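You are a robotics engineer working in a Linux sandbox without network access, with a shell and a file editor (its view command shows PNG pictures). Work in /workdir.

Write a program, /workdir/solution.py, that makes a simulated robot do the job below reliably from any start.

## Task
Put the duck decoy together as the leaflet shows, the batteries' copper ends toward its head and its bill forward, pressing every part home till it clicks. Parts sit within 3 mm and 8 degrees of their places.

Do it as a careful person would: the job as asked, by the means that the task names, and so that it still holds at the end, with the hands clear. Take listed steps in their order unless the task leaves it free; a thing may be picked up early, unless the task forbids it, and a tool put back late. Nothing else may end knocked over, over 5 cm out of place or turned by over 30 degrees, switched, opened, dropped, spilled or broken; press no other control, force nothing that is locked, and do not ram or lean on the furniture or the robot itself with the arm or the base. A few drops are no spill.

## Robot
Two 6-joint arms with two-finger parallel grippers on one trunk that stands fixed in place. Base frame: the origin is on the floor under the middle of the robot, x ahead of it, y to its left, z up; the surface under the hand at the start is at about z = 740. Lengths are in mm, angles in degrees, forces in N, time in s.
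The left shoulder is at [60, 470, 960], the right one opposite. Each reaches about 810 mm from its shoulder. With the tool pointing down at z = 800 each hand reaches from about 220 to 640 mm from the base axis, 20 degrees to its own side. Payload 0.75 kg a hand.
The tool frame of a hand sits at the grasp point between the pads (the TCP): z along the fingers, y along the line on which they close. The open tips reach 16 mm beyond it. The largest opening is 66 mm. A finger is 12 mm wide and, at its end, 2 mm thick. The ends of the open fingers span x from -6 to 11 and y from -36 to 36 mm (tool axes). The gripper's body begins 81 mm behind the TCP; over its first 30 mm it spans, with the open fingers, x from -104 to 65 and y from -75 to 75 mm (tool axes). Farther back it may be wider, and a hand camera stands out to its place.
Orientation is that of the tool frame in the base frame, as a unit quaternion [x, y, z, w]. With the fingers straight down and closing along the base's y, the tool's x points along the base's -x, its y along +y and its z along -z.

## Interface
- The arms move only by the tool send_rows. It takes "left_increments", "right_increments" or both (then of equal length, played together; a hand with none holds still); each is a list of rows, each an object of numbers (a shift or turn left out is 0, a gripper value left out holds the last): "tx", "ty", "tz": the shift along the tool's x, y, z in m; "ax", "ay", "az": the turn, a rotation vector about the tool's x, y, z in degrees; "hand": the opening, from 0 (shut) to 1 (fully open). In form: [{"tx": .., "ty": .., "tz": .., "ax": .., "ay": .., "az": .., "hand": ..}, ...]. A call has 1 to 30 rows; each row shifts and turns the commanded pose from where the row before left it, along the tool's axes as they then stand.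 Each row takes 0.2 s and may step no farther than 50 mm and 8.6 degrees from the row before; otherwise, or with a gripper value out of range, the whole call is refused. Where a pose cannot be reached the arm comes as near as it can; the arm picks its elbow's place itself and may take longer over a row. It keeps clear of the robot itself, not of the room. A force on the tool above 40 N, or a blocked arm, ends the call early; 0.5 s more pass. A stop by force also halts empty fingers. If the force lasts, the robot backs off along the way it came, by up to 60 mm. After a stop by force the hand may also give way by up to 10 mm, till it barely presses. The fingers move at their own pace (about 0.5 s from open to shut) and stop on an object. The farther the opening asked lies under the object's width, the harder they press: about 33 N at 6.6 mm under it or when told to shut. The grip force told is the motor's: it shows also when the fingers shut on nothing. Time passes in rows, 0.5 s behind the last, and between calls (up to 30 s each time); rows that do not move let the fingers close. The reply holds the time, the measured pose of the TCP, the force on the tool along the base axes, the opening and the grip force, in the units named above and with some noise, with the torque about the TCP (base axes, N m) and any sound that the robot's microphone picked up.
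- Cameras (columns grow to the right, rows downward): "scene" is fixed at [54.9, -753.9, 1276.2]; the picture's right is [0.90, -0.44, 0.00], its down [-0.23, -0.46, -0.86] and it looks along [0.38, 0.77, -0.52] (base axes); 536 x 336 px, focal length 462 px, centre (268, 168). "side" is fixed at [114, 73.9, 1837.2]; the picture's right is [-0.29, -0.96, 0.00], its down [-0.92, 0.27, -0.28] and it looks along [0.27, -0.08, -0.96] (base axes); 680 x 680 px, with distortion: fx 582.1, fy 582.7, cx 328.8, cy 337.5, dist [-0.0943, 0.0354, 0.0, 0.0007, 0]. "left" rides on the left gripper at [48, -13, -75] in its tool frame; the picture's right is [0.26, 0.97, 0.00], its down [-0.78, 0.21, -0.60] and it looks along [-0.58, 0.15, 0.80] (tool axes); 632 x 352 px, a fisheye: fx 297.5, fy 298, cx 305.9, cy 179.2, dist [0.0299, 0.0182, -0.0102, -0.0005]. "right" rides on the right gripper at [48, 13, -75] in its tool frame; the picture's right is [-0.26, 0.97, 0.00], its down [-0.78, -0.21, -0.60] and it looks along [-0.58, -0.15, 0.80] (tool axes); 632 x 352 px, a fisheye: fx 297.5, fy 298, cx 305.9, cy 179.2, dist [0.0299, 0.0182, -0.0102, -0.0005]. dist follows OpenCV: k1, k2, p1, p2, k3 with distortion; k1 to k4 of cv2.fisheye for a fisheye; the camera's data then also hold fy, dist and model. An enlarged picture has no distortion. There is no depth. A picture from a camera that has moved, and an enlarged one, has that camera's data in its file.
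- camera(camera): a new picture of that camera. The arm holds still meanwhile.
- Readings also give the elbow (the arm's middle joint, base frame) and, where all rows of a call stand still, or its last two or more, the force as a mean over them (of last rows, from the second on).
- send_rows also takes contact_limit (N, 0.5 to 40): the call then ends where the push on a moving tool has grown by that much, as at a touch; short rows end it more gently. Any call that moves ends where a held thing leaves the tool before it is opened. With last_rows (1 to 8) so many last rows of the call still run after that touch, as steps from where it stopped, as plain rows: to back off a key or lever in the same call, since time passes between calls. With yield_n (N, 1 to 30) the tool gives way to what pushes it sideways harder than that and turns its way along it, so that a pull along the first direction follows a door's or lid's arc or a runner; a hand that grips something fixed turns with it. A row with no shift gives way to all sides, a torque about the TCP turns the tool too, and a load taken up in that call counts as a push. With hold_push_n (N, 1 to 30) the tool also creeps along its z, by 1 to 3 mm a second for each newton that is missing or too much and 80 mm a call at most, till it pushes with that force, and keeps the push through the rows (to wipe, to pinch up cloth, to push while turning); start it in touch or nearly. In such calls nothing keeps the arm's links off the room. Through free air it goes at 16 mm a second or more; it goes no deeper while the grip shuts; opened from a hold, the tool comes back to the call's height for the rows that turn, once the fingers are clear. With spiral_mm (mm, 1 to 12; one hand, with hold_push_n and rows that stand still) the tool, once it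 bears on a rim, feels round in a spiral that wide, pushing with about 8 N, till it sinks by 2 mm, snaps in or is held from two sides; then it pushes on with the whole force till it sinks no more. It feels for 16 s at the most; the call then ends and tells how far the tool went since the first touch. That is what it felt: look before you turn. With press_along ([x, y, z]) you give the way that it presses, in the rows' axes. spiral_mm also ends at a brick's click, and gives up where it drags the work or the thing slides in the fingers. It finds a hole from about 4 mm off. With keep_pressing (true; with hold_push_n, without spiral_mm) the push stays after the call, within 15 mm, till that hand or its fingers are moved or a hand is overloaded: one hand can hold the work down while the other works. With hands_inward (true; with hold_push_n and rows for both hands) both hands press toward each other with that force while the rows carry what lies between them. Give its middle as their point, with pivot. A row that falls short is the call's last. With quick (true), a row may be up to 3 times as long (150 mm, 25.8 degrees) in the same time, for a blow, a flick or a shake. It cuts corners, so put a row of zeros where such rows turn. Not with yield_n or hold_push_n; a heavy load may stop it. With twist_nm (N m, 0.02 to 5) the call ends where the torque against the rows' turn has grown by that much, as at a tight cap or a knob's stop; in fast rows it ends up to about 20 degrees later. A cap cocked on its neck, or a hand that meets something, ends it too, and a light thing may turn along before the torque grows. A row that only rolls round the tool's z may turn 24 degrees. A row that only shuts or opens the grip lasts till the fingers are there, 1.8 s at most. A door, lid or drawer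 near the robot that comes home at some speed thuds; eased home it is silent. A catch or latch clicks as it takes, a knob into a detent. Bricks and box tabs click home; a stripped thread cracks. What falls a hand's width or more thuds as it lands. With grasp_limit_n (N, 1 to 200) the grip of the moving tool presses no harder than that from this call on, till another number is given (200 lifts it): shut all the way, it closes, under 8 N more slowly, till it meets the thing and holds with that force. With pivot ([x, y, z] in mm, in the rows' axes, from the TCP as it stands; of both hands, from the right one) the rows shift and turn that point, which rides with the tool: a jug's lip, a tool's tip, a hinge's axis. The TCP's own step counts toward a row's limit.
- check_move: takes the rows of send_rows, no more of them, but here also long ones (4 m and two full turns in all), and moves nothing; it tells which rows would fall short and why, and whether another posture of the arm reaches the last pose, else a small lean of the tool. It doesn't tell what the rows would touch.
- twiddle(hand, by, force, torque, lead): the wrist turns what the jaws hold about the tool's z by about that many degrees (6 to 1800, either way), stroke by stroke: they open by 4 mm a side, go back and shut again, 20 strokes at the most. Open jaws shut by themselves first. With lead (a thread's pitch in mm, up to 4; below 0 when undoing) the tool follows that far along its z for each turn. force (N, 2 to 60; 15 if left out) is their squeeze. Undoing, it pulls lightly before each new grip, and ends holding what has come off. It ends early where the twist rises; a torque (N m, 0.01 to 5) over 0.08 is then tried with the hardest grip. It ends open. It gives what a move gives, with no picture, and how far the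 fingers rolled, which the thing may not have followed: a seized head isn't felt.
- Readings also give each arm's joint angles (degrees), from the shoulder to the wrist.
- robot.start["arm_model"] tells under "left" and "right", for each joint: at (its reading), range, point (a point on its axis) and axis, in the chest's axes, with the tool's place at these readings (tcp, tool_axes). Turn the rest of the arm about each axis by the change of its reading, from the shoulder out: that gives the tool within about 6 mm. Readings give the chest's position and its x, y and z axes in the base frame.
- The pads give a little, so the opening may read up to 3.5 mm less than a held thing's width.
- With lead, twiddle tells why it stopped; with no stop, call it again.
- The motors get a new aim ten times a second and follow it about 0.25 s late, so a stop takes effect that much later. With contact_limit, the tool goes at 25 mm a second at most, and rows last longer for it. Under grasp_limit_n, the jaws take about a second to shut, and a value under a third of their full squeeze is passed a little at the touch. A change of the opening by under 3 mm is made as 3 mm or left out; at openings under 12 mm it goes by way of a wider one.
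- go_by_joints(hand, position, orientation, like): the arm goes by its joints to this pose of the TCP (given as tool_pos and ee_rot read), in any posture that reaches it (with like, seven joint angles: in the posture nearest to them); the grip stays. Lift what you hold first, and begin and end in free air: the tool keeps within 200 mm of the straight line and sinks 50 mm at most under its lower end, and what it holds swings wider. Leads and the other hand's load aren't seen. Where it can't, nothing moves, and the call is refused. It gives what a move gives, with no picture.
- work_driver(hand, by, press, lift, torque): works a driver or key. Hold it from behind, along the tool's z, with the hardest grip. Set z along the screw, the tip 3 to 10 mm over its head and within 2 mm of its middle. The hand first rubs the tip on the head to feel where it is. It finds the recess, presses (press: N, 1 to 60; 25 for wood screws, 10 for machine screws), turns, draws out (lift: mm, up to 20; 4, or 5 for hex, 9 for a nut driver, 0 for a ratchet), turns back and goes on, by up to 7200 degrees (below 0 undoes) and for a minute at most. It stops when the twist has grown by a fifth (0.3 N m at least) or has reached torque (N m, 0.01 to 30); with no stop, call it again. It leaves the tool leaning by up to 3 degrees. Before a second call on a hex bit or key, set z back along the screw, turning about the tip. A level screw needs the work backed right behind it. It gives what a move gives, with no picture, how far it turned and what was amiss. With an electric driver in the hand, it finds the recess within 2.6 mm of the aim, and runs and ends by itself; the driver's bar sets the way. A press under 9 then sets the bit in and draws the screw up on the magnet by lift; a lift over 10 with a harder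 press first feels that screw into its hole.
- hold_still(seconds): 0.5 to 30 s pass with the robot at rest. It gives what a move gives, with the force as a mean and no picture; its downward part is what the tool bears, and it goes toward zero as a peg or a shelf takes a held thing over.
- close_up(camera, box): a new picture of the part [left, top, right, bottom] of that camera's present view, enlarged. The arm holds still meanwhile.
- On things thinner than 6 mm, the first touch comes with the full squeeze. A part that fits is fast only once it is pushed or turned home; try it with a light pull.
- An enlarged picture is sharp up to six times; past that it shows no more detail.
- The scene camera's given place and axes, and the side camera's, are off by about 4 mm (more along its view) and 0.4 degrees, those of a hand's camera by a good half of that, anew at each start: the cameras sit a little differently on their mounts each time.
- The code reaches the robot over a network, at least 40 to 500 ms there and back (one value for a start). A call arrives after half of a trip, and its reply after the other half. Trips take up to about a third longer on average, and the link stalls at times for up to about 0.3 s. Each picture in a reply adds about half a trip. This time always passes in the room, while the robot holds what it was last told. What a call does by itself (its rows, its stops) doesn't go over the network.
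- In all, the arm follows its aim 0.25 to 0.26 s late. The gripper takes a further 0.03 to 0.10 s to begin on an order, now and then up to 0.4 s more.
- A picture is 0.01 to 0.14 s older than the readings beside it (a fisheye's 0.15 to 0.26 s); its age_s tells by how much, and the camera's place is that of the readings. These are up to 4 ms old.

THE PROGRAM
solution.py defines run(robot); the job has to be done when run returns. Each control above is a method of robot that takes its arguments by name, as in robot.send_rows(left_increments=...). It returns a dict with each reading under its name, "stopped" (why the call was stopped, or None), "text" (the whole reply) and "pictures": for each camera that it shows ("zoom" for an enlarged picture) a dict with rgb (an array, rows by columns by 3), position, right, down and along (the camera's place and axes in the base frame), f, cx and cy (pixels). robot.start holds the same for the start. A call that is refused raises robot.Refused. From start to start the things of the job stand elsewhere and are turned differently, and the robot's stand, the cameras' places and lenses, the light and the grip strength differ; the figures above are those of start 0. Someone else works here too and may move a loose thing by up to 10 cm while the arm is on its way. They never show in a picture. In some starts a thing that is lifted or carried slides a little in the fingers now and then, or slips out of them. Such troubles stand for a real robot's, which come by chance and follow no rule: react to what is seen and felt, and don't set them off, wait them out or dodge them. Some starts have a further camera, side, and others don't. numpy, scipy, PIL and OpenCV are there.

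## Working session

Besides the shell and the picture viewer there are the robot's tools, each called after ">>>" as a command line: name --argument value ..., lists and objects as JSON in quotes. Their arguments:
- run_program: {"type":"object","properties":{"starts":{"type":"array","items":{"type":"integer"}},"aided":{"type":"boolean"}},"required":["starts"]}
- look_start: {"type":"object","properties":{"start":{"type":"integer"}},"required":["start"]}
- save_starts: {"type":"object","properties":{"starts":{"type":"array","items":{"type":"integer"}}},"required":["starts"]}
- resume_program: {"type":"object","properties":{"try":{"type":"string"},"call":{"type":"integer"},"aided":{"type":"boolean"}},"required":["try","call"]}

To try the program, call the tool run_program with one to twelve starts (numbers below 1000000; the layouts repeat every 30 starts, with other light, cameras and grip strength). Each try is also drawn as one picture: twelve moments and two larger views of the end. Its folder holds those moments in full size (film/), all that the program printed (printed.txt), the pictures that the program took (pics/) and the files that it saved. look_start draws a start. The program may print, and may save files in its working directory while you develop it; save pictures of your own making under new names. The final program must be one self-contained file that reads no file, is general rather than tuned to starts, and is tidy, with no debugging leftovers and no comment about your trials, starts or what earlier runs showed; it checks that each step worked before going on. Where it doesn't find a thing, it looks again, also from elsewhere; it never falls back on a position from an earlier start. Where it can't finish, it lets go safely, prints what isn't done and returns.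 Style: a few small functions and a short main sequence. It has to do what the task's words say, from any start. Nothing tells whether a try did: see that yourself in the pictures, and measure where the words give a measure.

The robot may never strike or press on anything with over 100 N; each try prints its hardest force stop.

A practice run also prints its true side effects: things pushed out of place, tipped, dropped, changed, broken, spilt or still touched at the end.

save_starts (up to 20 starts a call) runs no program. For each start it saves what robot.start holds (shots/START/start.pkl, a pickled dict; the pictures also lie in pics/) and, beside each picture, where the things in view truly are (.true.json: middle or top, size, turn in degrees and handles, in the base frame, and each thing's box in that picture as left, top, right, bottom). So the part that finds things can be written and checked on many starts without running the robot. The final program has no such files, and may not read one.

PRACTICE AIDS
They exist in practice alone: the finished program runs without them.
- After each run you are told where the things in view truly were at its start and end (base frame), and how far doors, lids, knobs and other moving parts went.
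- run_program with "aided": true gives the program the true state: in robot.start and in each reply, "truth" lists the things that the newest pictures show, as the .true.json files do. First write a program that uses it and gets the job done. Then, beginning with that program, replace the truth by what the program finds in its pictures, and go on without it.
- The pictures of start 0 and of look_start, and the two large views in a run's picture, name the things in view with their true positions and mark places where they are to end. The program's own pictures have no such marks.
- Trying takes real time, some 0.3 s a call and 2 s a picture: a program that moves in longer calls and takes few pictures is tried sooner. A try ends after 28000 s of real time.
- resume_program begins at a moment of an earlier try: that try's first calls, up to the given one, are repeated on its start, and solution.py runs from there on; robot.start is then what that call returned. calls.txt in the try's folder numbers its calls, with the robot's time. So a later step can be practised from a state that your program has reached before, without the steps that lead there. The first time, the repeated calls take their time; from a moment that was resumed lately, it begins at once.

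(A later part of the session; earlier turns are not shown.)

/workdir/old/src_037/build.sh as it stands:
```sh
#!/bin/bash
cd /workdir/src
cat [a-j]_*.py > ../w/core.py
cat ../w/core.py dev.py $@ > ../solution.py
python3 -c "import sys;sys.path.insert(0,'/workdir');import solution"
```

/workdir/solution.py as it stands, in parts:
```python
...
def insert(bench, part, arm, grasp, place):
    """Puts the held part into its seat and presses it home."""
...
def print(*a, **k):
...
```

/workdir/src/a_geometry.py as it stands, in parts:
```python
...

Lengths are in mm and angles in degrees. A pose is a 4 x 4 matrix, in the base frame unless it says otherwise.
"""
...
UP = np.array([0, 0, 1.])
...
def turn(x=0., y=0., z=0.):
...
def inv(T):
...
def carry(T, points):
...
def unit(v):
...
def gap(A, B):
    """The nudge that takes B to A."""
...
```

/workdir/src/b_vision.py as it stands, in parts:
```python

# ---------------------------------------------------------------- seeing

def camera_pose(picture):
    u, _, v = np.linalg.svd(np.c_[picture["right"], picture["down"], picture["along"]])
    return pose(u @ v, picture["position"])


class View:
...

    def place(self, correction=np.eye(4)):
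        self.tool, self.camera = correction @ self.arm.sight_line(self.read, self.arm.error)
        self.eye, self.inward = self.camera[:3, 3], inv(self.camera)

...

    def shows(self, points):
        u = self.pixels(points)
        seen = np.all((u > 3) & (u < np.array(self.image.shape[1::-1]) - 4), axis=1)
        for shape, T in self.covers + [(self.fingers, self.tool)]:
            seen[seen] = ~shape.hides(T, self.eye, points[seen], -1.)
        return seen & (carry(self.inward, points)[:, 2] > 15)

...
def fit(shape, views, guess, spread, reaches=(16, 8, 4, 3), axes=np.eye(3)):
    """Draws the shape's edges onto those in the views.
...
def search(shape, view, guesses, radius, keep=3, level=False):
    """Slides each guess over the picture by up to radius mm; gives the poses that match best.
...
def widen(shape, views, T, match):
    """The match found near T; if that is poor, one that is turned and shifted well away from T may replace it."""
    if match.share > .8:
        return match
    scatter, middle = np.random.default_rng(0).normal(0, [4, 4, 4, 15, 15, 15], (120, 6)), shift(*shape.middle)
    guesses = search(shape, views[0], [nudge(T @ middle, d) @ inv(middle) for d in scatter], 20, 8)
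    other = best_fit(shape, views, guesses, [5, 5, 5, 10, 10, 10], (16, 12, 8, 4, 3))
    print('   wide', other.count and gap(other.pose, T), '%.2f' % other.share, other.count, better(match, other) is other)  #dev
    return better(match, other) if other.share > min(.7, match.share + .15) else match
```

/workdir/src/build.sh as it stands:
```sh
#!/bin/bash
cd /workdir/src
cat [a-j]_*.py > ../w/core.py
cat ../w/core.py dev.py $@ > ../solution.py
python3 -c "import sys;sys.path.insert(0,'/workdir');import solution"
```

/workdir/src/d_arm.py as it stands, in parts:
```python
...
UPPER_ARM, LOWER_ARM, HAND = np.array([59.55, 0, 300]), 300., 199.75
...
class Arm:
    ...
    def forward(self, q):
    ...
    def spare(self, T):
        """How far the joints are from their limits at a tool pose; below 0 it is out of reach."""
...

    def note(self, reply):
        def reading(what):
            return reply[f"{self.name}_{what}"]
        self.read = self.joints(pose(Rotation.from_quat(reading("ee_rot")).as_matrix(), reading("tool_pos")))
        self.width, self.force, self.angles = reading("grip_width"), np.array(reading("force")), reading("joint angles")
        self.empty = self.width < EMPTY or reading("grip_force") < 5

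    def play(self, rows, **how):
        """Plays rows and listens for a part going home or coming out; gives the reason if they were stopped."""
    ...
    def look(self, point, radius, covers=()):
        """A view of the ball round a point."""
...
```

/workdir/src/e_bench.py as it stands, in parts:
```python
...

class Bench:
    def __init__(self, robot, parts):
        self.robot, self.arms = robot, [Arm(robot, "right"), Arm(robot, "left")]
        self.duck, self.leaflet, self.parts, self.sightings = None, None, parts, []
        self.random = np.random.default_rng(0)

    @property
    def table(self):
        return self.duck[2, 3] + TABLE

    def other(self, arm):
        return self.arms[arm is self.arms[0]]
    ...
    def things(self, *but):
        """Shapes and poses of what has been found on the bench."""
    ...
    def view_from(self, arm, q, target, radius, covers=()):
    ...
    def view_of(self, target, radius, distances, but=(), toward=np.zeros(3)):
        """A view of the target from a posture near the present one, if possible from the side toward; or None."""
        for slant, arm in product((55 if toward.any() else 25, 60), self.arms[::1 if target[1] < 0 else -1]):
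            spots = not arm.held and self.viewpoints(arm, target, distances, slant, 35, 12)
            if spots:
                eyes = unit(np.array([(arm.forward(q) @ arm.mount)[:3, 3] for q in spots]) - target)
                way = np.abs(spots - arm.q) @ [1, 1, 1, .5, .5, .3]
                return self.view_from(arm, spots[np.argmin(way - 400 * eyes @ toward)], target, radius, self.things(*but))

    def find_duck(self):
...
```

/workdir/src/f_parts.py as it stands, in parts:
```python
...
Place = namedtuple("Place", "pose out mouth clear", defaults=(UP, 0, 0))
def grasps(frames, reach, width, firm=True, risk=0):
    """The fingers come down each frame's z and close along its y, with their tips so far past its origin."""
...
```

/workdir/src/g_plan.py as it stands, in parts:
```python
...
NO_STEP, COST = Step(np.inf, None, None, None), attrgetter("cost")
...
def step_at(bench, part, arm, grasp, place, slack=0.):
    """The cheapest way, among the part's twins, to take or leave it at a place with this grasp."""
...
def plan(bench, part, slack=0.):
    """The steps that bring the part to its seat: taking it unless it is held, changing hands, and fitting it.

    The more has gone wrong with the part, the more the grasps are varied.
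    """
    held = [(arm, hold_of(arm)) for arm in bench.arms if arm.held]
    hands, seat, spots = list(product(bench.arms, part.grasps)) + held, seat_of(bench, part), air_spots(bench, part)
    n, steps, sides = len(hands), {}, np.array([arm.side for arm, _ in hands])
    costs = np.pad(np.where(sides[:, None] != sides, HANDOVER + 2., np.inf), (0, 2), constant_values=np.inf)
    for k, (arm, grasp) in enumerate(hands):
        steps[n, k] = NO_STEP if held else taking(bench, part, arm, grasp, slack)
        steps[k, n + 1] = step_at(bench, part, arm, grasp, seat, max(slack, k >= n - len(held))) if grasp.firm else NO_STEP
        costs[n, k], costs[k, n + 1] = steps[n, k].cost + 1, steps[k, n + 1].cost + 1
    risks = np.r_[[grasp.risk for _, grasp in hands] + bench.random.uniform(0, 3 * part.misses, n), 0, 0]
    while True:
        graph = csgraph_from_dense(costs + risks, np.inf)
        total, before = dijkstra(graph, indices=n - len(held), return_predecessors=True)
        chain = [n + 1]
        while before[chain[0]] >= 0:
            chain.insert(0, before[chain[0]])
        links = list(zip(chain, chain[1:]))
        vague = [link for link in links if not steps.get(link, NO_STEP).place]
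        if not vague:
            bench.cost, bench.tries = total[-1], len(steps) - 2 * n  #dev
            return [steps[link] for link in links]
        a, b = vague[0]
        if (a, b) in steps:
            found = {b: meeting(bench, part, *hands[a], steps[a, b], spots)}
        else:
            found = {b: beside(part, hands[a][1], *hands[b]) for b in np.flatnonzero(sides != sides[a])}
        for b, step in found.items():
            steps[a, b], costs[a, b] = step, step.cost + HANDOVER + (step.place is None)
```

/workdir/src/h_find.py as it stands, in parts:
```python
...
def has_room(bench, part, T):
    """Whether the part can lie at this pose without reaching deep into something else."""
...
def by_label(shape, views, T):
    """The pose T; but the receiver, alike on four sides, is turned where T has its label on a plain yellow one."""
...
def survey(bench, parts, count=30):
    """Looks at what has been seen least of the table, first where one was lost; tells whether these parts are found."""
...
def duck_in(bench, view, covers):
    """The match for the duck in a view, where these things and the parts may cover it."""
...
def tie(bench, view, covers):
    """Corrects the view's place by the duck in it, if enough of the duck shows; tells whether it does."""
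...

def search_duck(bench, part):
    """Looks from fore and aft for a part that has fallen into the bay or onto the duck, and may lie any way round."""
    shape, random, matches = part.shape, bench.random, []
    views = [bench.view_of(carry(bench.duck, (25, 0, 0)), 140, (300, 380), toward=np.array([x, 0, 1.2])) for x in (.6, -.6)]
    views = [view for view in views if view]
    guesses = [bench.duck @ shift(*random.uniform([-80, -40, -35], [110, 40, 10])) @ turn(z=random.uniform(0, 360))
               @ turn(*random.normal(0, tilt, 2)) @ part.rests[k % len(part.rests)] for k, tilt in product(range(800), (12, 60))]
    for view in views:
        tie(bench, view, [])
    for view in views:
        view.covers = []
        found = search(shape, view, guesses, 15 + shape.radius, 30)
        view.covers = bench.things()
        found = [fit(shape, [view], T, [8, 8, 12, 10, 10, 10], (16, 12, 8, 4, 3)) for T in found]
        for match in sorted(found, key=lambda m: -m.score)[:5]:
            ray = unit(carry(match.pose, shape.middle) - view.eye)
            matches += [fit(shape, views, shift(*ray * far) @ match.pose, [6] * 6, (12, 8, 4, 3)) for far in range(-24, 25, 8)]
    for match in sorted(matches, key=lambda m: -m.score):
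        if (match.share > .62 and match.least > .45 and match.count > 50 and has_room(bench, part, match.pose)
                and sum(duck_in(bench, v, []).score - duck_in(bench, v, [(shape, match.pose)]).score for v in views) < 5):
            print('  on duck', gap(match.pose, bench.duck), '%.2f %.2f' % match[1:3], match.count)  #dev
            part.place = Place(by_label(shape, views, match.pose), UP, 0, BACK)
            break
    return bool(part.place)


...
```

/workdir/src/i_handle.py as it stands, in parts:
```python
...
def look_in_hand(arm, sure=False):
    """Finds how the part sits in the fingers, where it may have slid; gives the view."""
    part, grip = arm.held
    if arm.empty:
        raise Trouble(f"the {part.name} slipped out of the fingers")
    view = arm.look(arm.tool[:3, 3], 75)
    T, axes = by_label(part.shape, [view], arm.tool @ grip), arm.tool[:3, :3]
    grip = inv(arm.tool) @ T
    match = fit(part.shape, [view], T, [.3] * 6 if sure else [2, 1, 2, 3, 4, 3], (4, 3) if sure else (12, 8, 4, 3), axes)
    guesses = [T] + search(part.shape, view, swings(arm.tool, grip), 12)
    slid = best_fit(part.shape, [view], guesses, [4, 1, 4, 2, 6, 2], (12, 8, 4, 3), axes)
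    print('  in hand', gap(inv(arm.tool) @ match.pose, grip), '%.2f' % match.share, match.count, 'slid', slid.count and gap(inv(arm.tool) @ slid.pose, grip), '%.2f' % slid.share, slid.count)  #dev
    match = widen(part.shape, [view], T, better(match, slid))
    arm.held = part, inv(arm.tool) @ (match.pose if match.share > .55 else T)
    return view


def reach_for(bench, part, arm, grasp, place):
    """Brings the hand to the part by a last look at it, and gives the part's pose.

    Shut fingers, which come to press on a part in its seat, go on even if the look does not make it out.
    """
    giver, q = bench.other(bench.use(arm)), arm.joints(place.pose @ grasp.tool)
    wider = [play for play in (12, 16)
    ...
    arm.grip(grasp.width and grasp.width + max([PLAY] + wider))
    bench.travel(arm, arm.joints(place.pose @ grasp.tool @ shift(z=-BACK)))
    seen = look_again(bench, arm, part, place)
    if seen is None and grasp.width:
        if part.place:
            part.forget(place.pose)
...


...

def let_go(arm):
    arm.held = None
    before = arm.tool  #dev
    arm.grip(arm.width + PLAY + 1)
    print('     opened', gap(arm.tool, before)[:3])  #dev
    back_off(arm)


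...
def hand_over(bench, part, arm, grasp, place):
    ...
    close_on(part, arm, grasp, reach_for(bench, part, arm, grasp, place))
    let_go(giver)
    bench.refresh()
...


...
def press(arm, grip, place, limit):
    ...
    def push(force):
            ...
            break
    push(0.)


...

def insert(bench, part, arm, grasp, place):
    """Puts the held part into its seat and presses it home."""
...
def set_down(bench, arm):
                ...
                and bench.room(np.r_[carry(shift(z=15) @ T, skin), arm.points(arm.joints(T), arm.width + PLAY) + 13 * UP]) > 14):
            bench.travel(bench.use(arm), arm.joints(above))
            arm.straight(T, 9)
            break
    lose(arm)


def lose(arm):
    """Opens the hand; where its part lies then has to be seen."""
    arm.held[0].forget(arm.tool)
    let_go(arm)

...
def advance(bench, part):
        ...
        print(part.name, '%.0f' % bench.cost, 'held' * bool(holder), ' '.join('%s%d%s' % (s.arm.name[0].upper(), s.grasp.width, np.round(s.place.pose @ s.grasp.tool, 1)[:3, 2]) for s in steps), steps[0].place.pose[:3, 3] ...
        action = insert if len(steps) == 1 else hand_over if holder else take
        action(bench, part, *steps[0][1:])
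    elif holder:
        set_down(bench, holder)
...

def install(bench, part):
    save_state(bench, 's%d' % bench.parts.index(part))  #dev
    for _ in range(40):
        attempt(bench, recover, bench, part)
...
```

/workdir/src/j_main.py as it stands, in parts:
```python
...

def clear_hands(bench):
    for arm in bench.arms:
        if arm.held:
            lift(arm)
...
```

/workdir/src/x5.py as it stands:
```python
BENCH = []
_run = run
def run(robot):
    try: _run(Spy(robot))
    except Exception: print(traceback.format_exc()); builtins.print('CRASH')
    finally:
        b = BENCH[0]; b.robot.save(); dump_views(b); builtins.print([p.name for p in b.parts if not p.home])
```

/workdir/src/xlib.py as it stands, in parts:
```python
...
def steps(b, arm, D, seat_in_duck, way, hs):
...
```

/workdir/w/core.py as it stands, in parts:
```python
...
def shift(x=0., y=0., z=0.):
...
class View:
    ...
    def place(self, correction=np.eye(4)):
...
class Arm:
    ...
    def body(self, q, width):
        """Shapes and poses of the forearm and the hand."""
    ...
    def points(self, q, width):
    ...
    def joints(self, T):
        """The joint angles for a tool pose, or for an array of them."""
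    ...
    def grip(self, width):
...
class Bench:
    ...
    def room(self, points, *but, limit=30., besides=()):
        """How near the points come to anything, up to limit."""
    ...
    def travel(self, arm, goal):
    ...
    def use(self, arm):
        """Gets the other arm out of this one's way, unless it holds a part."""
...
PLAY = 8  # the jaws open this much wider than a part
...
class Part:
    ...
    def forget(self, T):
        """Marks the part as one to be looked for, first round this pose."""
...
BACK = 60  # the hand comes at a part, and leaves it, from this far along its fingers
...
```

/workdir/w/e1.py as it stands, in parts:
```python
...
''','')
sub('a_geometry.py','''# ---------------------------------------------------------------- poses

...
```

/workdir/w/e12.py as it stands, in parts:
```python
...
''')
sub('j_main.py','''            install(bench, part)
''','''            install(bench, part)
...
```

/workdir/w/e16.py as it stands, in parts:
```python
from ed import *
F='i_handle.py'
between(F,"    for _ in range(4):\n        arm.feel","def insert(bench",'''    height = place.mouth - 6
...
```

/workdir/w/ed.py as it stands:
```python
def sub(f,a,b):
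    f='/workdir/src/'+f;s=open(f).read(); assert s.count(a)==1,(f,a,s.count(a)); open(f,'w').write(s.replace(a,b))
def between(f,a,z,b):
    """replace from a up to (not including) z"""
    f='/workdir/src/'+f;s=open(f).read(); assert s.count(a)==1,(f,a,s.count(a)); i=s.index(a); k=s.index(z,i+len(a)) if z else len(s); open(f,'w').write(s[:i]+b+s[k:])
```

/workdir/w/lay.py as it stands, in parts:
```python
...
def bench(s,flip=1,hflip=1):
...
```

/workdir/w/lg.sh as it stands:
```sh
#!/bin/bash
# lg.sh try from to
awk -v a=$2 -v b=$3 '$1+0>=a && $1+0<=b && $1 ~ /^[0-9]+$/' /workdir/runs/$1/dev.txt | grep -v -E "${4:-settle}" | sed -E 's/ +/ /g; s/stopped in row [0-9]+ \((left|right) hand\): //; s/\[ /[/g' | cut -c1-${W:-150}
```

```bash
cd /workdir; w/lg.sh 037_start79 356 427 "settle|duck \[|wide|back \[" | cut -c1-150; echo;  w/lg.sh 037_start75 262 292 "settle|duck \[|wide|back \[" | cut -c1-150; w/lg.sh 037_start75 345 370 "settle|duck \[|wide|back \[" | cut -c1-150
```

```text
356 in hand [0.6 0.2 -2.8 0.7 -0.6 2. ] 0.79 331 slid [0.6 0.2 -2.8 0.7 -0.6 2. ] 0.79 331
357 head 4 held L36[0.3 -0.9 -0.4] [528.3 95.2 866.9]
360 in hand [0. 0.1 -0. -0.3 -0.1 0.2] 0.75 334 slid [-0. 0. -0.1 -0.4 -0.2 0.2] 0.77 333
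363 second [-0.3 0.7 0.3 0.3 -0.1 -0.1] 2 0.69 582
366 above [-0.2 -0.5 0.2 -0.1 -0.1 -0.3] F [0.3 -0.4 1.1]
367 in 10 [0.8 -1.2 3.9 -0.4 -0.1 0.2] F [-4.6 3.1 5.4] 34.6 False
368 ** None it sank and bears again, or is held from [[-1.7, 1.7, -9.6]]
368 felt [-0.8 0.5 4.4 -0.9 -1. 0.3] F [-4.1 3.9 3.2] 34.6 False
369 press 8 [-0.4 0.3 4.4 -0.3 0.2 0.3] F [-6.5 6.1 8.1] 34.6 False
370 press 14 [-0.4 0.3 4.4 -0.3 0.1 0.2] F [-2.2 1.8 10.1] 34.6 False
371 press 20 [-0.4 0.3 4.2 -0.2 0.1 0.2] F [0.1 0.9 12.7] 34.6 False
372 press 0.0 [-0.6 0.4 4.5 -0.1 0.2 0.1] F [-5. 3.8 -3.2] 34.6 False
373 opened [1.4 -0.9 2.4]
375 poke left [0.2 -0.2 -1. ]
380 look head [4.5 0.5 8. -1.1 11.3 -6.2] 0.78 309
380 the head is not as it was seen before
381 head 5 L41[0.3 -0.1 -0.9] L41[0.5 0. -0.9] [532.1 96.1 879.3]
385 look head [-0.7 -1.1 -0.5 -1. -0.3 0.3] 0.80 305
388 at grasp [1.4 -0.3 -2.8 0.1 0. 0.2] [0.2 -1.6 0.5]
389 width 38.2 41 [2.3 -0.7 -3.2 -0.2 -0.1 0.2] [1.3 -1.2 6.7]
391 in hand [-0. 0.6 0.3 0.2 -0.2 0.6] 0.83 224 slid [-0. 0.6 0.3 0.2 -0.2 0.6] 0.84 225
392 head 1 held L39[0.5 0. -0.9] [528.3 95.2 866.9]
395 in hand [0. 0. -0.2 -0. 0. 0. ] 0.80 225 slid [0. 0. -0.1 -0.2 0.1 -0.2] 0.78 223
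398 second [-1. 0. 1.5 0.7 0.2 -0.1] 2 0.71 486
402 above [0.5 0.7 0.4 0. -0.2 0.3] F [0.4 -0.4 1.4]
403 in 10 [0.6 -0.4 4. -0. -0.4 -0.3] F [-2.9 0.9 11. ] 38.2 False
404 ** None it sank and bears again, or is held from [[0.2, 1.0, -8.2]]
404 felt [0.6 0.7 5.8 -0.5 -1.6 -0.4] F [-1.5 0.5 3.8] 38.2 False
405 press 8 [1.5 0.5 5.7 -0.5 -0.3 -0.3] F [-0.2 1.5 0.3] 38.2 False
406 press 14 [1.6 0.5 5.6 -0.4 -0.3 -0.2] F [3.8 -3.3 5.3] 38.2 False
407 press 20 [1.4 0.5 5.6 -0.4 -0.3 0. ] F [3.1 -1.6 8.6] 38.2 False
408 press 0.0 [0.5 0.5 7.7 -0.2 0.2 -0. ] F [-3.3 2.1 -6.8] 37.8 False
409 opened [2.4 -0.9 4.6]
411 poke left [0.2 -0.2 -1. ]
415 look head [0.3 -0.4 -0.2 0.1 2.5 0.6] 0.70 297
417 at grasp [0.3 1.2 -0.9 -0. -0.1 0.2] [1.4 -0.6 3.6]
418 press 8 [-0.6 0.5 -1. 0. 0. -0. ] F [5.1 -2.7 7.8] 0.0 False
419 press 14 [-1.3 1.3 -1.8 0. 0. -0. ] F [4.1 -3.4 11.6] 0.0 False
420 press 20 [-2.1 3. -2.6 0.2 0.2 0.1] F [4.7 -2.4 15.5] 0.0 False
421 press 26 [-2.2 3.6 -3. 0.3 0.3 0.1] F [-0.3 0.5 17.4] 0.0 False
422 ** snap None []
422 press 32 [-5.5 5. -6. 0.7 0.8 -0. ] F [-3.3 0.6 15.5] 0.0 True
423 press 0.0 [1.8 -0.2 1.5 -0.2 -0.6 -0.1] F [-5.2 3.5 -1.4] 0.0 True
427 look head [0.3 0.2 1.2 -1.9 0.9 0.8] 0.78 289
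427 STATE s5 call 427 time 894.7 real 921

262 hatch 3 held L48[0. -0.7 -0.7] [415.4 -158.1 866.2]
265 in hand [-0. -0. 0. -0. 0.1 0. ] 0.97 438 slid [-0.1 -0. 0. -0. 0.1 0. ] 0.97 438
268 second [-0.2 -0.2 0.2 0.9 -0.2 0.2] 2 0.78 1183
275 above [0.8 1. -1.5 0.4 -0. -0.3] F [5.6 -7.8 -0.5]
276 in 1 [-1. 0.8 5.3 0. 0.2 -0.4] F [5.8 -6.1 0.2] 46.8 False
277 felt [2. -1.2 0.7 -3.9 -0. -2.4] F [5.4 -0.1 11.5] 47.2 False
278 press 8 [1.5 -1. 1.6 0.1 -0.8 -0.1] F [3. -1. 7.4] 47.2 False
279 press 14 [1.4 -0.8 1.5 0.3 -0.7 -0.2] F [5.8 -4.4 11.7] 47.2 False
280 press 20 [1.3 -0.8 1.4 0.4 -0.7 -0.3] F [10. -9. 18.4] 46.8 False
281 press 0.0 [1.4 -0.8 2.6 0.6 -0.8 -0.4] F [3.5 -0.9 -0.9] 47.2 False
282 opened [-4.2 -2.2 0.5]
284 poke right [0. 0. -1.]
290 look hatch [3.9 20.6 2.5 3.9 -1.3 18.1] 0.98 565
290 the hatch is not as it was seen before
291 hatch 3 R12[0. 0.1 -1. ] R12[0. -0. -1.] [420.8 -138.3 871.2]
348 in hand [-0.1 -0. -0. 0. -0.3 -0. ] 0.79 159 slid [-0.2 -0. 0.1 -1.6 -0.5 -0.6] 0.81 156
357 second [-2.5 4.8 -1.9 3.7 2.1 6.5] 2 0.61 299
362 above [-0.2 -0.2 -1.9 -0.2 0.1 0.1] F [-3.4 -5.5 0. ]
363 in 10 [-0.7 0.8 3. 0.7 0.2 0. ] F [-2.9 -2.5 2.8] 34.4 False
364 ** None it sank and bears again, or is held fro [[-0.5, 0.3, -5.7]]
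364 felt [-0.5 4.1 3.3 0.5 -1.8 0.3] F [1. 2.2 1.4] 34.4 False
365 press 8 [0.4 4.4 4.1 1.3 0.8 -0.3] F [-6.9 -10.9 -2.3] 34.4 False
366 press 14 [0.7 4.7 6.8 1.7 0.7 -0.5] F [-0.4 0.2 4.5] 34.4 False
367 press 20 [0.6 4.5 6.6 1.5 0.9 -0.4] F [-5.2 -9.9 4.6] 34.4 False
368 press 0.0 [0.2 4.3 10. 0.6 0.3 -0.2] F [-0.9 -3.2 -2.3] 34.4 False
368 the head caught on its way in
370 head 39 held L15[-0.3 -0.8 -0.5] R35[-0.1 1. 0.1] R35[0.5 -0.5 -0.6] [374.3 15.6 966.1]
```

```bash
cd /workdir; ls runs/037_start75 runs/037_start75/film | head -40; grep -h -B1 "STATE s5" runs/03[67]_start*/dev.txt | grep look; cat shots/0/pics/*side*.true.json | head -c 1500
```

```text
runs/037_start75:
calls.txt
dev.txt
film
film.png
log.pkl
pics
printed.txt
s0.pkl
s1.pkl
s2.pkl
s3.pkl
s4.pkl
s5.pkl
s6.pkl
solution.py
views.pkl

runs/037_start75/film:
00_0s.png
01_36s.png
02_89s.png
03_136s.png
04_202s.png
05_289s.png
06_453s.png
07_632s.png
08_785s.png
09_924s.png
10_1144s.png
11_1286s.png
422   look head [ 0.2  1.8  1.4 -2.  -2.4 -0. ] 0.76 288
326   look head [-0.1 -0.4  2.6  2.7 -2.  -0.6] 0.68 246
401   look head [ 0.9  0.9  0.7  1.2 -1.1 -0.6] 0.76 286
308   look head [-0.   0.3  1.2  2.4 -0.6 -2.1] 0.77 284
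420   look head [ 0.1  0.7  1.4 -0.6 -1.5  0. ] 0.75 287
448   look head [-0.3  1.5  0.8  0.6 -1.5  0.1] 0.75 287
360   look head [ 0.3  4.2  0.8  1.9  1.9 -0.6] 0.66 247
469   look head [-0.5  1.   1.3 -0.5 -2.6 -1. ] 0.76 290
458   look head [-0.4  1.4  1.2  0.6 -2.   0.1] 0.74 292
423   look head [-0.1  1.2  1.  -0.3 -0.9 -0.9] 0.81 322
454   look head [-0.6  0.6  1.4 -0.9 -2.4  0.2] 0.75 288
460   look head [-0.2 -0.1  0.4 -0.9 -1.8 -0.1] 0.68 187
385   look head [-0.1  1.2  1.8 -0.8 -1.7  0.2] 0.76 287
354   look head [-0.  -0.8  1.7  0.4 -2.2  0.4] 0.70 291
432   look head [-0.4 -0.1  1.3  1.3  1.7  1.4] 0.83 222
427   look head [ 0.3  0.2  1.2 -1.9  0.9  0.8] 0.78 289
{"time_s": 0.0, "things": [{"name": "decoy battery", "centre": [491.0, -312.0, 753.0], "size": [50.0, 26.0, 26.0], "yaw": -63.0, "tilt": 0, "foot_top_z": [740.0, 766.0], "box": [447, 254, 472, 280]}, {"name": "decoy battery", "centre": [526.0, -184.0, 753.0], "size": [50.0, 26.0, 26.0], "yaw": 171.0, "tilt": 0, "foot_top_z": [740.0, 766.0], "box": [386, 254, 402, 281]}, {"name": "remote receiver", "centre": [406.0, 260.0, 747.0], "size": [14.0, 26.0, 25.0], "yaw": 93.0, "tilt": 90, "foot_top_z": [740.0, 754.0], "box": [185, 379, 202, 396]}, {"name": "battery hatch", "centre": [474.0, 384.0, 752.0], "size": [150.0, 70.0, 25.0], "yaw": 102.0, "tilt": 0, "foot_top_z": [740.0, 765.0], "box": [83, 338, 166, 406]}, {"name": "duck head", "centre": [422.0, -176.0, 759.0], "size": [97.0, 39.0, 78.0], "yaw": 92.0, "tilt": 87, "foot_top_z": [738.0, 780.0], "box": [383, 292, 433, 331]}, {"name": "decoy wing", "centre": [316.0, 240.0, 759.0], "size": [84.0, 16.0, 220.0], "yaw": 0.0, "tilt": 90, "foot_top_z": [751.0, 768.0], "box": [157, 409, 254, 452]}, {"name": "decoy wing", "centre": [316.0, -250.0, 759.0], "size":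 [84.0, 16.0, 220.0], "yaw": -180.0, "tilt": 90, "foot_top_z": [751.0, 767.0], "box": [407, 330, 514, 380]}]}
```

```bash
cd /workdir/w; export OMP_NUM_THREADS=1 OPENBLAS_NUM_THREADS=1; cat > e17.py <<'E'
from ed import *
F='i_handle.py'
sub(F,'''def reach_for(bench''','''def opening(bench, part, arm, q, width):
    """How far the jaws can open round a part of this width, at these joint angles."""
    other = bench.other(arm)
    return width + max(play for play in (PLAY, 12, 16) if play == PLAY or bench.room(
        arm.points(q, width + play), part, besides=other.body(other.q, other.width)) > 3)


def reach_for(bench''')
between(F,"    giver, q = bench.other(bench.use(arm))","    bench.travel(arm, arm.joints(place.pose @ grasp.tool @ shift(z=-BACK)))",
'''    giver = bench.other(bench.use(arm))
    arm.grip(grasp.width and opening(bench, part, arm, arm.joints(place.pose @ grasp.tool), grasp.width))
''')
sub(F,'''def let_go(arm):
    arm.held = None
    before = arm.tool  #dev
    arm.grip(arm.width + PLAY + 1)
''','''def let_go(bench, arm):
    part, arm.held = arm.held[0], None
    before = arm.tool  #dev
    arm.grip(opening(bench, part, arm, arm.q, arm.width + 1))
''')
sub(F,"    let_go(giver)","    let_go(bench, giver)")
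sub(F,"    let_go(arm)\n    part.home","    let_go(bench, arm)\n    part.home")
sub(F,"    lose(arm)\n\n\ndef lose(arm):","    lose(bench, arm)\n\n\ndef lose(bench, arm):")
sub(F,"    arm.held[0].forget(arm.tool)\n    let_go(arm)","    arm.held[0].forget(arm.tool)\n    let_go(bench, arm)")
sub(F,"            lose(arm)","            lose(bench, arm)")
sub(F,"    push(0.)\n","    push(0. if arm.clicked else 4.)\n")
E
python3 e17.py; cd ../src; ./build.sh x5.py; awk 'length>120 && !/#dev/ {print FILENAME":"FNR": "length}' [a-j]_*.py | wc -l; cd ..; w/lg.sh 037_start70 278 326 "settle|duck \[|wide|back \[" | cut -c1-150
```

```text
18
278 in -2 [1. -0.6 9.4 -0.6 -0.5 -0.2] F [-2.1 2.9 17.6] 24.8 False
279 press 8 [-0.8 0.4 0.1 0.1 0.3 0. ] F [0.5 -0.7 2.6] 24.8 False
280 press 14 [-0.5 0.2 -1.3 0.1 0.2 0. ] F [1.4 -1.8 18.3] 24.8 False
281 press 20 [-0.5 0.1 -1.3 -0. 0.1 0.1] F [2.2 -1.2 22.7] 24.8 False
282 press 0.0 [-0.5 -0.3 -0.2 -0. 0.1 -0.1] F [-1.4 -0.4 -0.2] 24.8 False
283 opened [0.7 0.2 0.3]
285 poke left [-0. -0. -1.]
289 look receiver [3.8 -0.7 0.6 1.3 -14. 0.8] 0.96 196
289 the receiver is not as it was seen before
290 receiver 9 L26[-0. 0. -1.] L26[-0.3 -0. -1. ] [375.3 97.5 841.3]
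294 look receiver [-0. 0.5 0.4 3. 1.3 0.7] 0.96 195
297 at grasp [0.8 -2.7 2.5 -0.7 -0.3 0. ] [1.6 -2. 1. ]
298 width 25.2 26 [1. -2. 1.9 -0.3 -0.5 0. ] [1.1 -1.1 1.4]
299 ** None the held thing left the tool; the comman []
299 the left arm was stopped: the held thing left the tool; the commanded pose is now the measured one
301 opened [0.3 0.4 -0.1]
309 receiver 16 L26[-0.2 0.1 -1. ] L26[-0.5 -0. -0.9] [372.6 97.2 848.7]
313 look receiver [-0. -1.8 0.4 2.2 -0.2 2. ] 1.00 206
315 at grasp [0.8 -0.5 1.3 -0.2 -0.4 0.2] [5.3 -4.6 -0.2]
316 width 24.8 26 [0.7 0. 2. -0.2 -0.4 0.2] [3. -3.4 0.7]
318 in hand [-0.2 -0.9 -0.6 -0.1 0. 0.6] 1.00 83 slid [-0.1 -0.9 -0.6 -0.1 -0. 0.6] 1.00 83
319 receiver 6 held L26[-0.5 -0. -0.9] [371.9 98.4 840.7]
322 in hand [1.1 0.1 0.5 0. 0. -0. ] 0.52 83 slid [0.5 0. 3.5 0.7 -0.9 0. ] 0.93 82
325 second [-1.4 -0.6 -1.2 0.2 -0.7 0.2] 2 0.93 155
```

```bash
cd /workdir/src; awk 'length>120 && !/#dev/ {print FILENAME":"FNR": "$0}' [a-j]_*.py; cat > final.sh <<'E'
#!/bin/bash
cd /workdir/src
cat [a-j]_*.py | grep -v '#dev$' > ../solution.py
python3 -c "import sys;sys.path.insert(0,'/workdir');import solution"; wc -l ../solution.py
E
chmod +x final.sh; cat [a-j]_*.py | grep -v '#dev$' > /tmp/f.py; python3 - <<'E'
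import ast,re,collections
src=open('/tmp/f.py').read(); t=ast.parse(src)
words=collections.Counter(re.findall(r'[A-Za-z_]\w*',src))
print('once:',[w for w,c in words.items() if c==1 and any((isinstance(n,(ast.FunctionDef,ast.ClassDef)) and n.name==w) or (isinstance(n,ast.Name) and n.id==w and isinstance(n.ctx,ast.Store)) or (isinstance(n,ast.Attribute) and n.attr==w and isinstance(n.ctx,ast.Store)) or (isinstance(n,ast.alias) and n.name==w) for n in ast.walk(t))])
for f in ast.walk(t):
    if isinstance(f,ast.FunctionDef):
        loads={n.id for n in ast.walk(f) if isinstance(n,ast.Name) and isinstance(n.ctx,ast.Load)}
        stores={n.id for n in ast.walk(f) if isinstance(n,ast.Name) and isinstance(n.ctx,ast.Store)}|{a.arg for a in f.args.args}
        u=stores-loads-{'_','self'}
        if u: print(f.name,u)
        if f.end_lineno-f.lineno>26: print('long',f.name,f.end_lineno-f.lineno)
print(len(src.split('\n')))
E
```

```text
b_vision.py:50:         fall = (fall * tint[:, None]).sum(2) + np.linalg.norm(fall, axis=2) * (1 - np.linalg.norm(tint, axis=1))[:, None]
d_arm.py:33:         self.clicked, self.clicks = False, 0  # the last sound of a part, and the parts heard going home less those coming out
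d_arm.py:72:         bend = np.arccos(np.clip((x * x + y * y + z * z - upper ** 2 - LOWER_ARM ** 2) / (2 * upper * LOWER_ARM), -1, 1))
d_arm.py:113:         self.play([{}] * 3, hold_push_n=force, spiral_mm=4, press_along=(way @ self.forward(self.read)[:3, :3]).tolist())
e_bench.py:119:                 return self.view_from(arm, spots[np.argmin(way - 400 * eyes @ toward)], target, radius, self.things(*but))
e_bench.py:175:                 chosen.append(max(spots, key=lambda q: np.linalg.norm((chosen - q) * [3, 2, 2, 1, 2, .5], axis=1).min()))
f_parts.py:43:     holds += grasps([shift(x=18 * end) @ turn(y=pitch * end) for end in (1, -1) for pitch in range(-45, 91, 15)], 5, 26, False)
g_plan.py:106:         steps[k, n + 1] = step_at(bench, part, arm, grasp, seat, max(slack, k >= n - len(held))) if grasp.firm else NO_STEP
h_find.py:157:     views = [bench.view_of(carry(bench.duck, (25, 0, 0)), 140, (300, 380), toward=np.array([x, 0, 1.2])) for x in (.6, -.6)]
h_find.py:160:                @ turn(*random.normal(0, tilt, 2)) @ part.rests[k % len(part.rests)] for k, tilt in product(range(800), (12, 60))]
h_find.py:170:             matches += [fit(shape, views, shift(*ray * far) @ match.pose, [6] * 6, (12, 8, 4, 3)) for far in range(-24, 25, 8)]
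h_find.py:173:                 and sum(duck_in(bench, v, []).score - duck_in(bench, v, [(shape, match.pose)]).score for v in views) < 5):
h_find.py:182:     on_duck = part.lost_at is not None and np.all(abs(carry(inv(bench.duck), part.lost_at) - [20, 0, 300]) < [140, 70, 340])
h_find.py:183:     return any(count and survey(bench, [part], count) or search_duck(bench, part) for count in (3 * (not on_duck), 4, 8, 30))
i_handle.py:8:     view = arm.look(carry(place.pose, shape.middle), shape.radius + 25, bench.things(part) + other.body(other.q, other.width))
i_handle.py:34:     match = fit(part.shape, [view], T, [.3] * 6 if sure else [2, 1, 2, 3, 4, 3], (4, 3) if sure else (12, 8, 4, 3), axes)
i_handle.py:286:         if (arm.spare(np.array([T, above, T @ shift(z=-BACK)])).min() > 5 and carry(T @ grip, part.shape.middle)[2] < bench.table + 26
i_handle.py:287:                 and bench.room(np.r_[carry(shift(z=15) @ T, skin), arm.points(arm.joints(T), arm.width + PLAY) + 13 * UP]) > 14):
once: ['numpy', 'total']
long fit 28
long search 35
plan {'total'}
long plan 30
insert {'grasp'}
long free_way 27
1559
```

```bash
cd /workdir/w; export OMP_NUM_THREADS=1 OPENBLAS_NUM_THREADS=1; sed -i 's/(16, 12, 8, 4, 3)/WIDE/; s/(12, 8, 4, 3)/NEAR/' ../src/[a-j]_*.py; cat > e18.py <<'E'
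from ed import *
sub('a_geometry.py','''Lengths are in mm and angles in degrees.''','''Things are found by fitting the edges of their shapes to the hand cameras' pictures. The duck, which is screwed down,
shows each arm's errors. A planner picks grasps, and changes of hand, that bring a part to its seat the right way
round; a part counts as fitted once it has been heard to click. After any trouble it is looked at and planned anew.

Lengths are in mm and angles in degrees.''')
sub('b_vision.py','''# ---------------------------------------------------------------- seeing

''','''# ---------------------------------------------------------------- seeing

NEAR, WIDE = (12, 8, 4, 3), (16, 12, 8, 4, 3)  # how many pixels off an edge is looked for, round by round


''')
sub('b_vision.py','''        fall = (fall * tint[:, None]).sum(2) + np.linalg.norm(fall, axis=2) * (1 - np.linalg.norm(tint, axis=1))[:, None]
''','''        any_change = 1 - np.linalg.norm(tint, axis=1, keepdims=True)
        fall = (fall * tint[:, None]).sum(2) + np.linalg.norm(fall, axis=2) * any_change
''')
sub('b_vision.py','''    def place(self, correction=np.eye(4)):
''','''    def place(self, correction=np.eye(4)):
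        """Sets where the picture was taken from."""
''')
sub('b_vision.py','''    def shows(self, points):
''','''    def shows(self, points):
        """Which points are in the picture, and not covered."""
''')
sub('d_arm.py','''        self.clicked, self.clicks = False, 0  # the last sound of a part, and the parts heard going home less those coming out
''','''        self.clicked = False  # whether a part was last heard going home
        self.clicks = 0  # the parts heard going home, less those heard coming out
''')
sub('d_arm.py','''        bend = np.arccos(np.clip((x * x + y * y + z * z - upper ** 2 - LOWER_ARM ** 2) / (2 * upper * LOWER_ARM), -1, 1))
        pan = np.arctan2(y, x)
''','''        cosine = (x * x + y * y + z * z - upper ** 2 - LOWER_ARM ** 2) / (2 * upper * LOWER_ARM)
        pan, bend = np.arctan2(y, x), np.arccos(np.clip(cosine, -1, 1))
''')
sub('d_arm.py','''        self.play([{}] * 3, hold_push_n=force, spiral_mm=4, press_along=(way @ self.forward(self.read)[:3, :3]).tolist())
''','''        along = way @ self.forward(self.read)[:3, :3]
        self.play([{}] * 3, hold_push_n=force, spiral_mm=4, press_along=along.tolist())
''')
sub('d_arm.py','''    def note(self, reply):
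''','''    def note(self, reply):
        """Takes in a reply's readings."""
''')
sub('e_bench.py','''                way = np.abs(spots - arm.q) @ [1, 1, 1, .5, .5, .3]
                return self.view_from(arm, spots[np.argmin(way - 400 * eyes @ toward)], target, radius, self.things(*but))
''','''                cost = np.abs(spots - arm.q) @ [1, 1, 1, .5, .5, .3] - 400 * eyes @ toward
                return self.view_from(arm, spots[cost.argmin()], target, radius, self.things(*but))
        return None
''')
sub('e_bench.py','''                chosen.append(max(spots, key=lambda q: np.linalg.norm((chosen - q) * [3, 2, 2, 1, 2, .5], axis=1).min()))
''','''                unlike = [np.linalg.norm((chosen - q) * [3, 2, 2, 1, 2, .5], axis=1).min() for q in spots]
                chosen.append(spots[np.argmax(unlike)])
''')
sub('e_bench.py','''class Bench:
''','''class Bench:
    """The two arms, and what they have found of the duck, the leaflet and the parts."""

''')
sub('f_parts.py','''    holds += grasps([shift(x=18 * end) @ turn(y=pitch * end) for end in (1, -1) for pitch in range(-45, 91, 15)], 5, 26, False)
''','''    holds += grasps([shift(x=18 * end) @ turn(y=pitch * end)
                     for end in (1, -1) for pitch in range(-45, 91, 15)], 5, 26, False)
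''')
sub('g_plan.py','''        steps[k, n + 1] = step_at(bench, part, arm, grasp, seat, max(slack, k >= n - len(held))) if grasp.firm else NO_STEP
''','''        leeway = max(slack, k >= n - len(held))
        steps[k, n + 1] = step_at(bench, part, arm, grasp, seat, leeway) if grasp.firm else NO_STEP
''')
sub('g_plan.py',"        total, before = dijkstra(graph, indices=n - len(held), return_predecessors=True)\n","        before = dijkstra(graph, indices=n - len(held), return_predecessors=True)[1]\n")
sub('g_plan.py',"bench.cost, bench.tries = total[-1], len(steps) - 2 * n  #dev","bench.cost = dijkstra(graph, indices=n - len(held))[-1]  #dev")
sub('g_plan.py','''    The more has gone wrong with the part, the more the grasps are varied.
''','''    They are the cheapest way through a graph of the hands' grasps, from node n (lying) to n + 1 (fitted). A change of
    hands is worked out only when that way uses it. The more has gone wrong with the part, the more the grasps vary.
''')
between('h_find.py','def search_duck',None,'''def on_the_duck(bench, part, views):
    """Matches for the part lying any way round in the bay or on the duck, the best first."""
    shape, random, matches = part.shape, bench.random, []
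    guesses = [bench.duck @ shift(*random.uniform([-80, -40, -35], [110, 40, 10])) @ turn(z=random.uniform(0, 360))
               @ turn(*random.normal(0, tilt, 2)) @ part.rests[k % len(part.rests)]
               for k, tilt in product(range(800), (12, 60))]
    for view in views:
        view.covers = []
        found = search(shape, view, guesses, 15 + shape.radius, 30)
        view.covers = bench.things()
        found = [fit(shape, [view], T, [8, 8, 12, 10, 10, 10], WIDE) for T in found]
        for match in sorted(found, key=lambda m: -m.score)[:5]:
            ray = unit(carry(match.pose, shape.middle) - view.eye)
            matches += [fit(shape, views, shift(*ray * far) @ match.pose, [6] * 6, NEAR) for far in range(-24, 25, 8)]
    return sorted(matches, key=lambda m: -m.score)


def search_duck(bench, part):
    """Looks from fore and aft for a part that has fallen onto the duck; it must hide what it seems to lie on."""
    target = carry(bench.duck, (25, 0, 0))
    views = [bench.view_of(target, 140, (300, 380), toward=np.array([x, 0, 1.2])) for x in (.6, -.6)]
    views = [view for view in views if view]
    for view in views:
        tie(bench, view, [])

    def showing_through(T):
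        return sum(duck_in(bench, view, []).score - duck_in(bench, view, [(part.shape, T)]).score for view in views)

    for match in on_the_duck(bench, part, views):
        if (match.share > .62 and match.least > .45 and match.count > 50 and has_room(bench, part, match.pose)
                and showing_through(match.pose) < 5):
            print('  on duck', gap(match.pose, bench.duck), '%.2f %.2f' % match[1:3], match.count)  #dev
            part.place = Place(by_label(part.shape, views, match.pose), UP, 0, BACK)
            break
    return bool(part.place)


def find_again(bench, part):
    """Looks for a missing part on the table and on the duck, again and again from other places."""
    over_duck = part.lost_at is not None and np.all(
        abs(carry(inv(bench.duck), part.lost_at) - [20, 0, 300]) < [140, 70, 340])
    return any(count and survey(bench, [part], count) or search_duck(bench, part)
               for count in (0 if over_duck else 3, 4, 8, 30))
''')
F='i_handle.py'
sub(F,'''    view = arm.look(carry(place.pose, shape.middle), shape.radius + 25, bench.things(part) + other.body(other.q, other.width))
''','''    covers = bench.things(part) + other.body(other.q, other.width)
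    view = arm.look(carry(place.pose, shape.middle), shape.radius + 25, covers)
''')
sub(F,'''"""Finds how the part sits in the fingers, where it may have slid; gives the view."""''','''"""Finds how the part sits in the fingers, where it may have slid; gives the view.

    With sure, its pose is known from before, and changes only for a clearly better one.
    """''')
between(F,"        if (arm.spare(np.array([T, above","            bench.travel(bench.use(arm), arm.joints(above))",'''        flat = carry(T @ grip, part.shape.middle)[2] < bench.table + 26
        if not flat or arm.spare(np.array([T, above, T @ shift(z=-BACK)])).min() <= 5:
            continue
        if bench.room(np.r_[carry(T, skin) + 15 * UP, arm.points(arm.joints(T), arm.width + PLAY) + 13 * UP]) > 14:
''')
sub(F,"def insert(bench, part, arm, grasp, place):","def insert(bench, part, arm, place):")
sub(F,'''        action = insert if len(steps) == 1 else hand_over if holder else take
        action(bench, part, *steps[0][1:])
''','''        if len(steps) == 1:
            insert(bench, part, holder, steps[0].place)
        else:
            (hand_over if holder else take)(bench, part, *steps[0][1:])
''')
sub(F,'''def install(bench, part):
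''','''def install(bench, part):
    """Works on the part, step by step, till it is home."""
''')
sub(F,'''def let_go(bench, arm):
''','''def let_go(bench, arm):
    """Opens the hand as far as there is room, and draws it back."""
''')
sub('j_main.py','''def clear_hands(bench):
''','''def clear_hands(bench):
    """Lays down what is still held, and takes both arms away."""
''')
E
python3 e18.py; cd ../src;  awk 'length>120 && !/#dev/ {print FILENAME":"FNR": "$0}' [a-j]_*.py; ./final.sh; ./build.sh x5.py
```

```text
1602 ../solution.py
```

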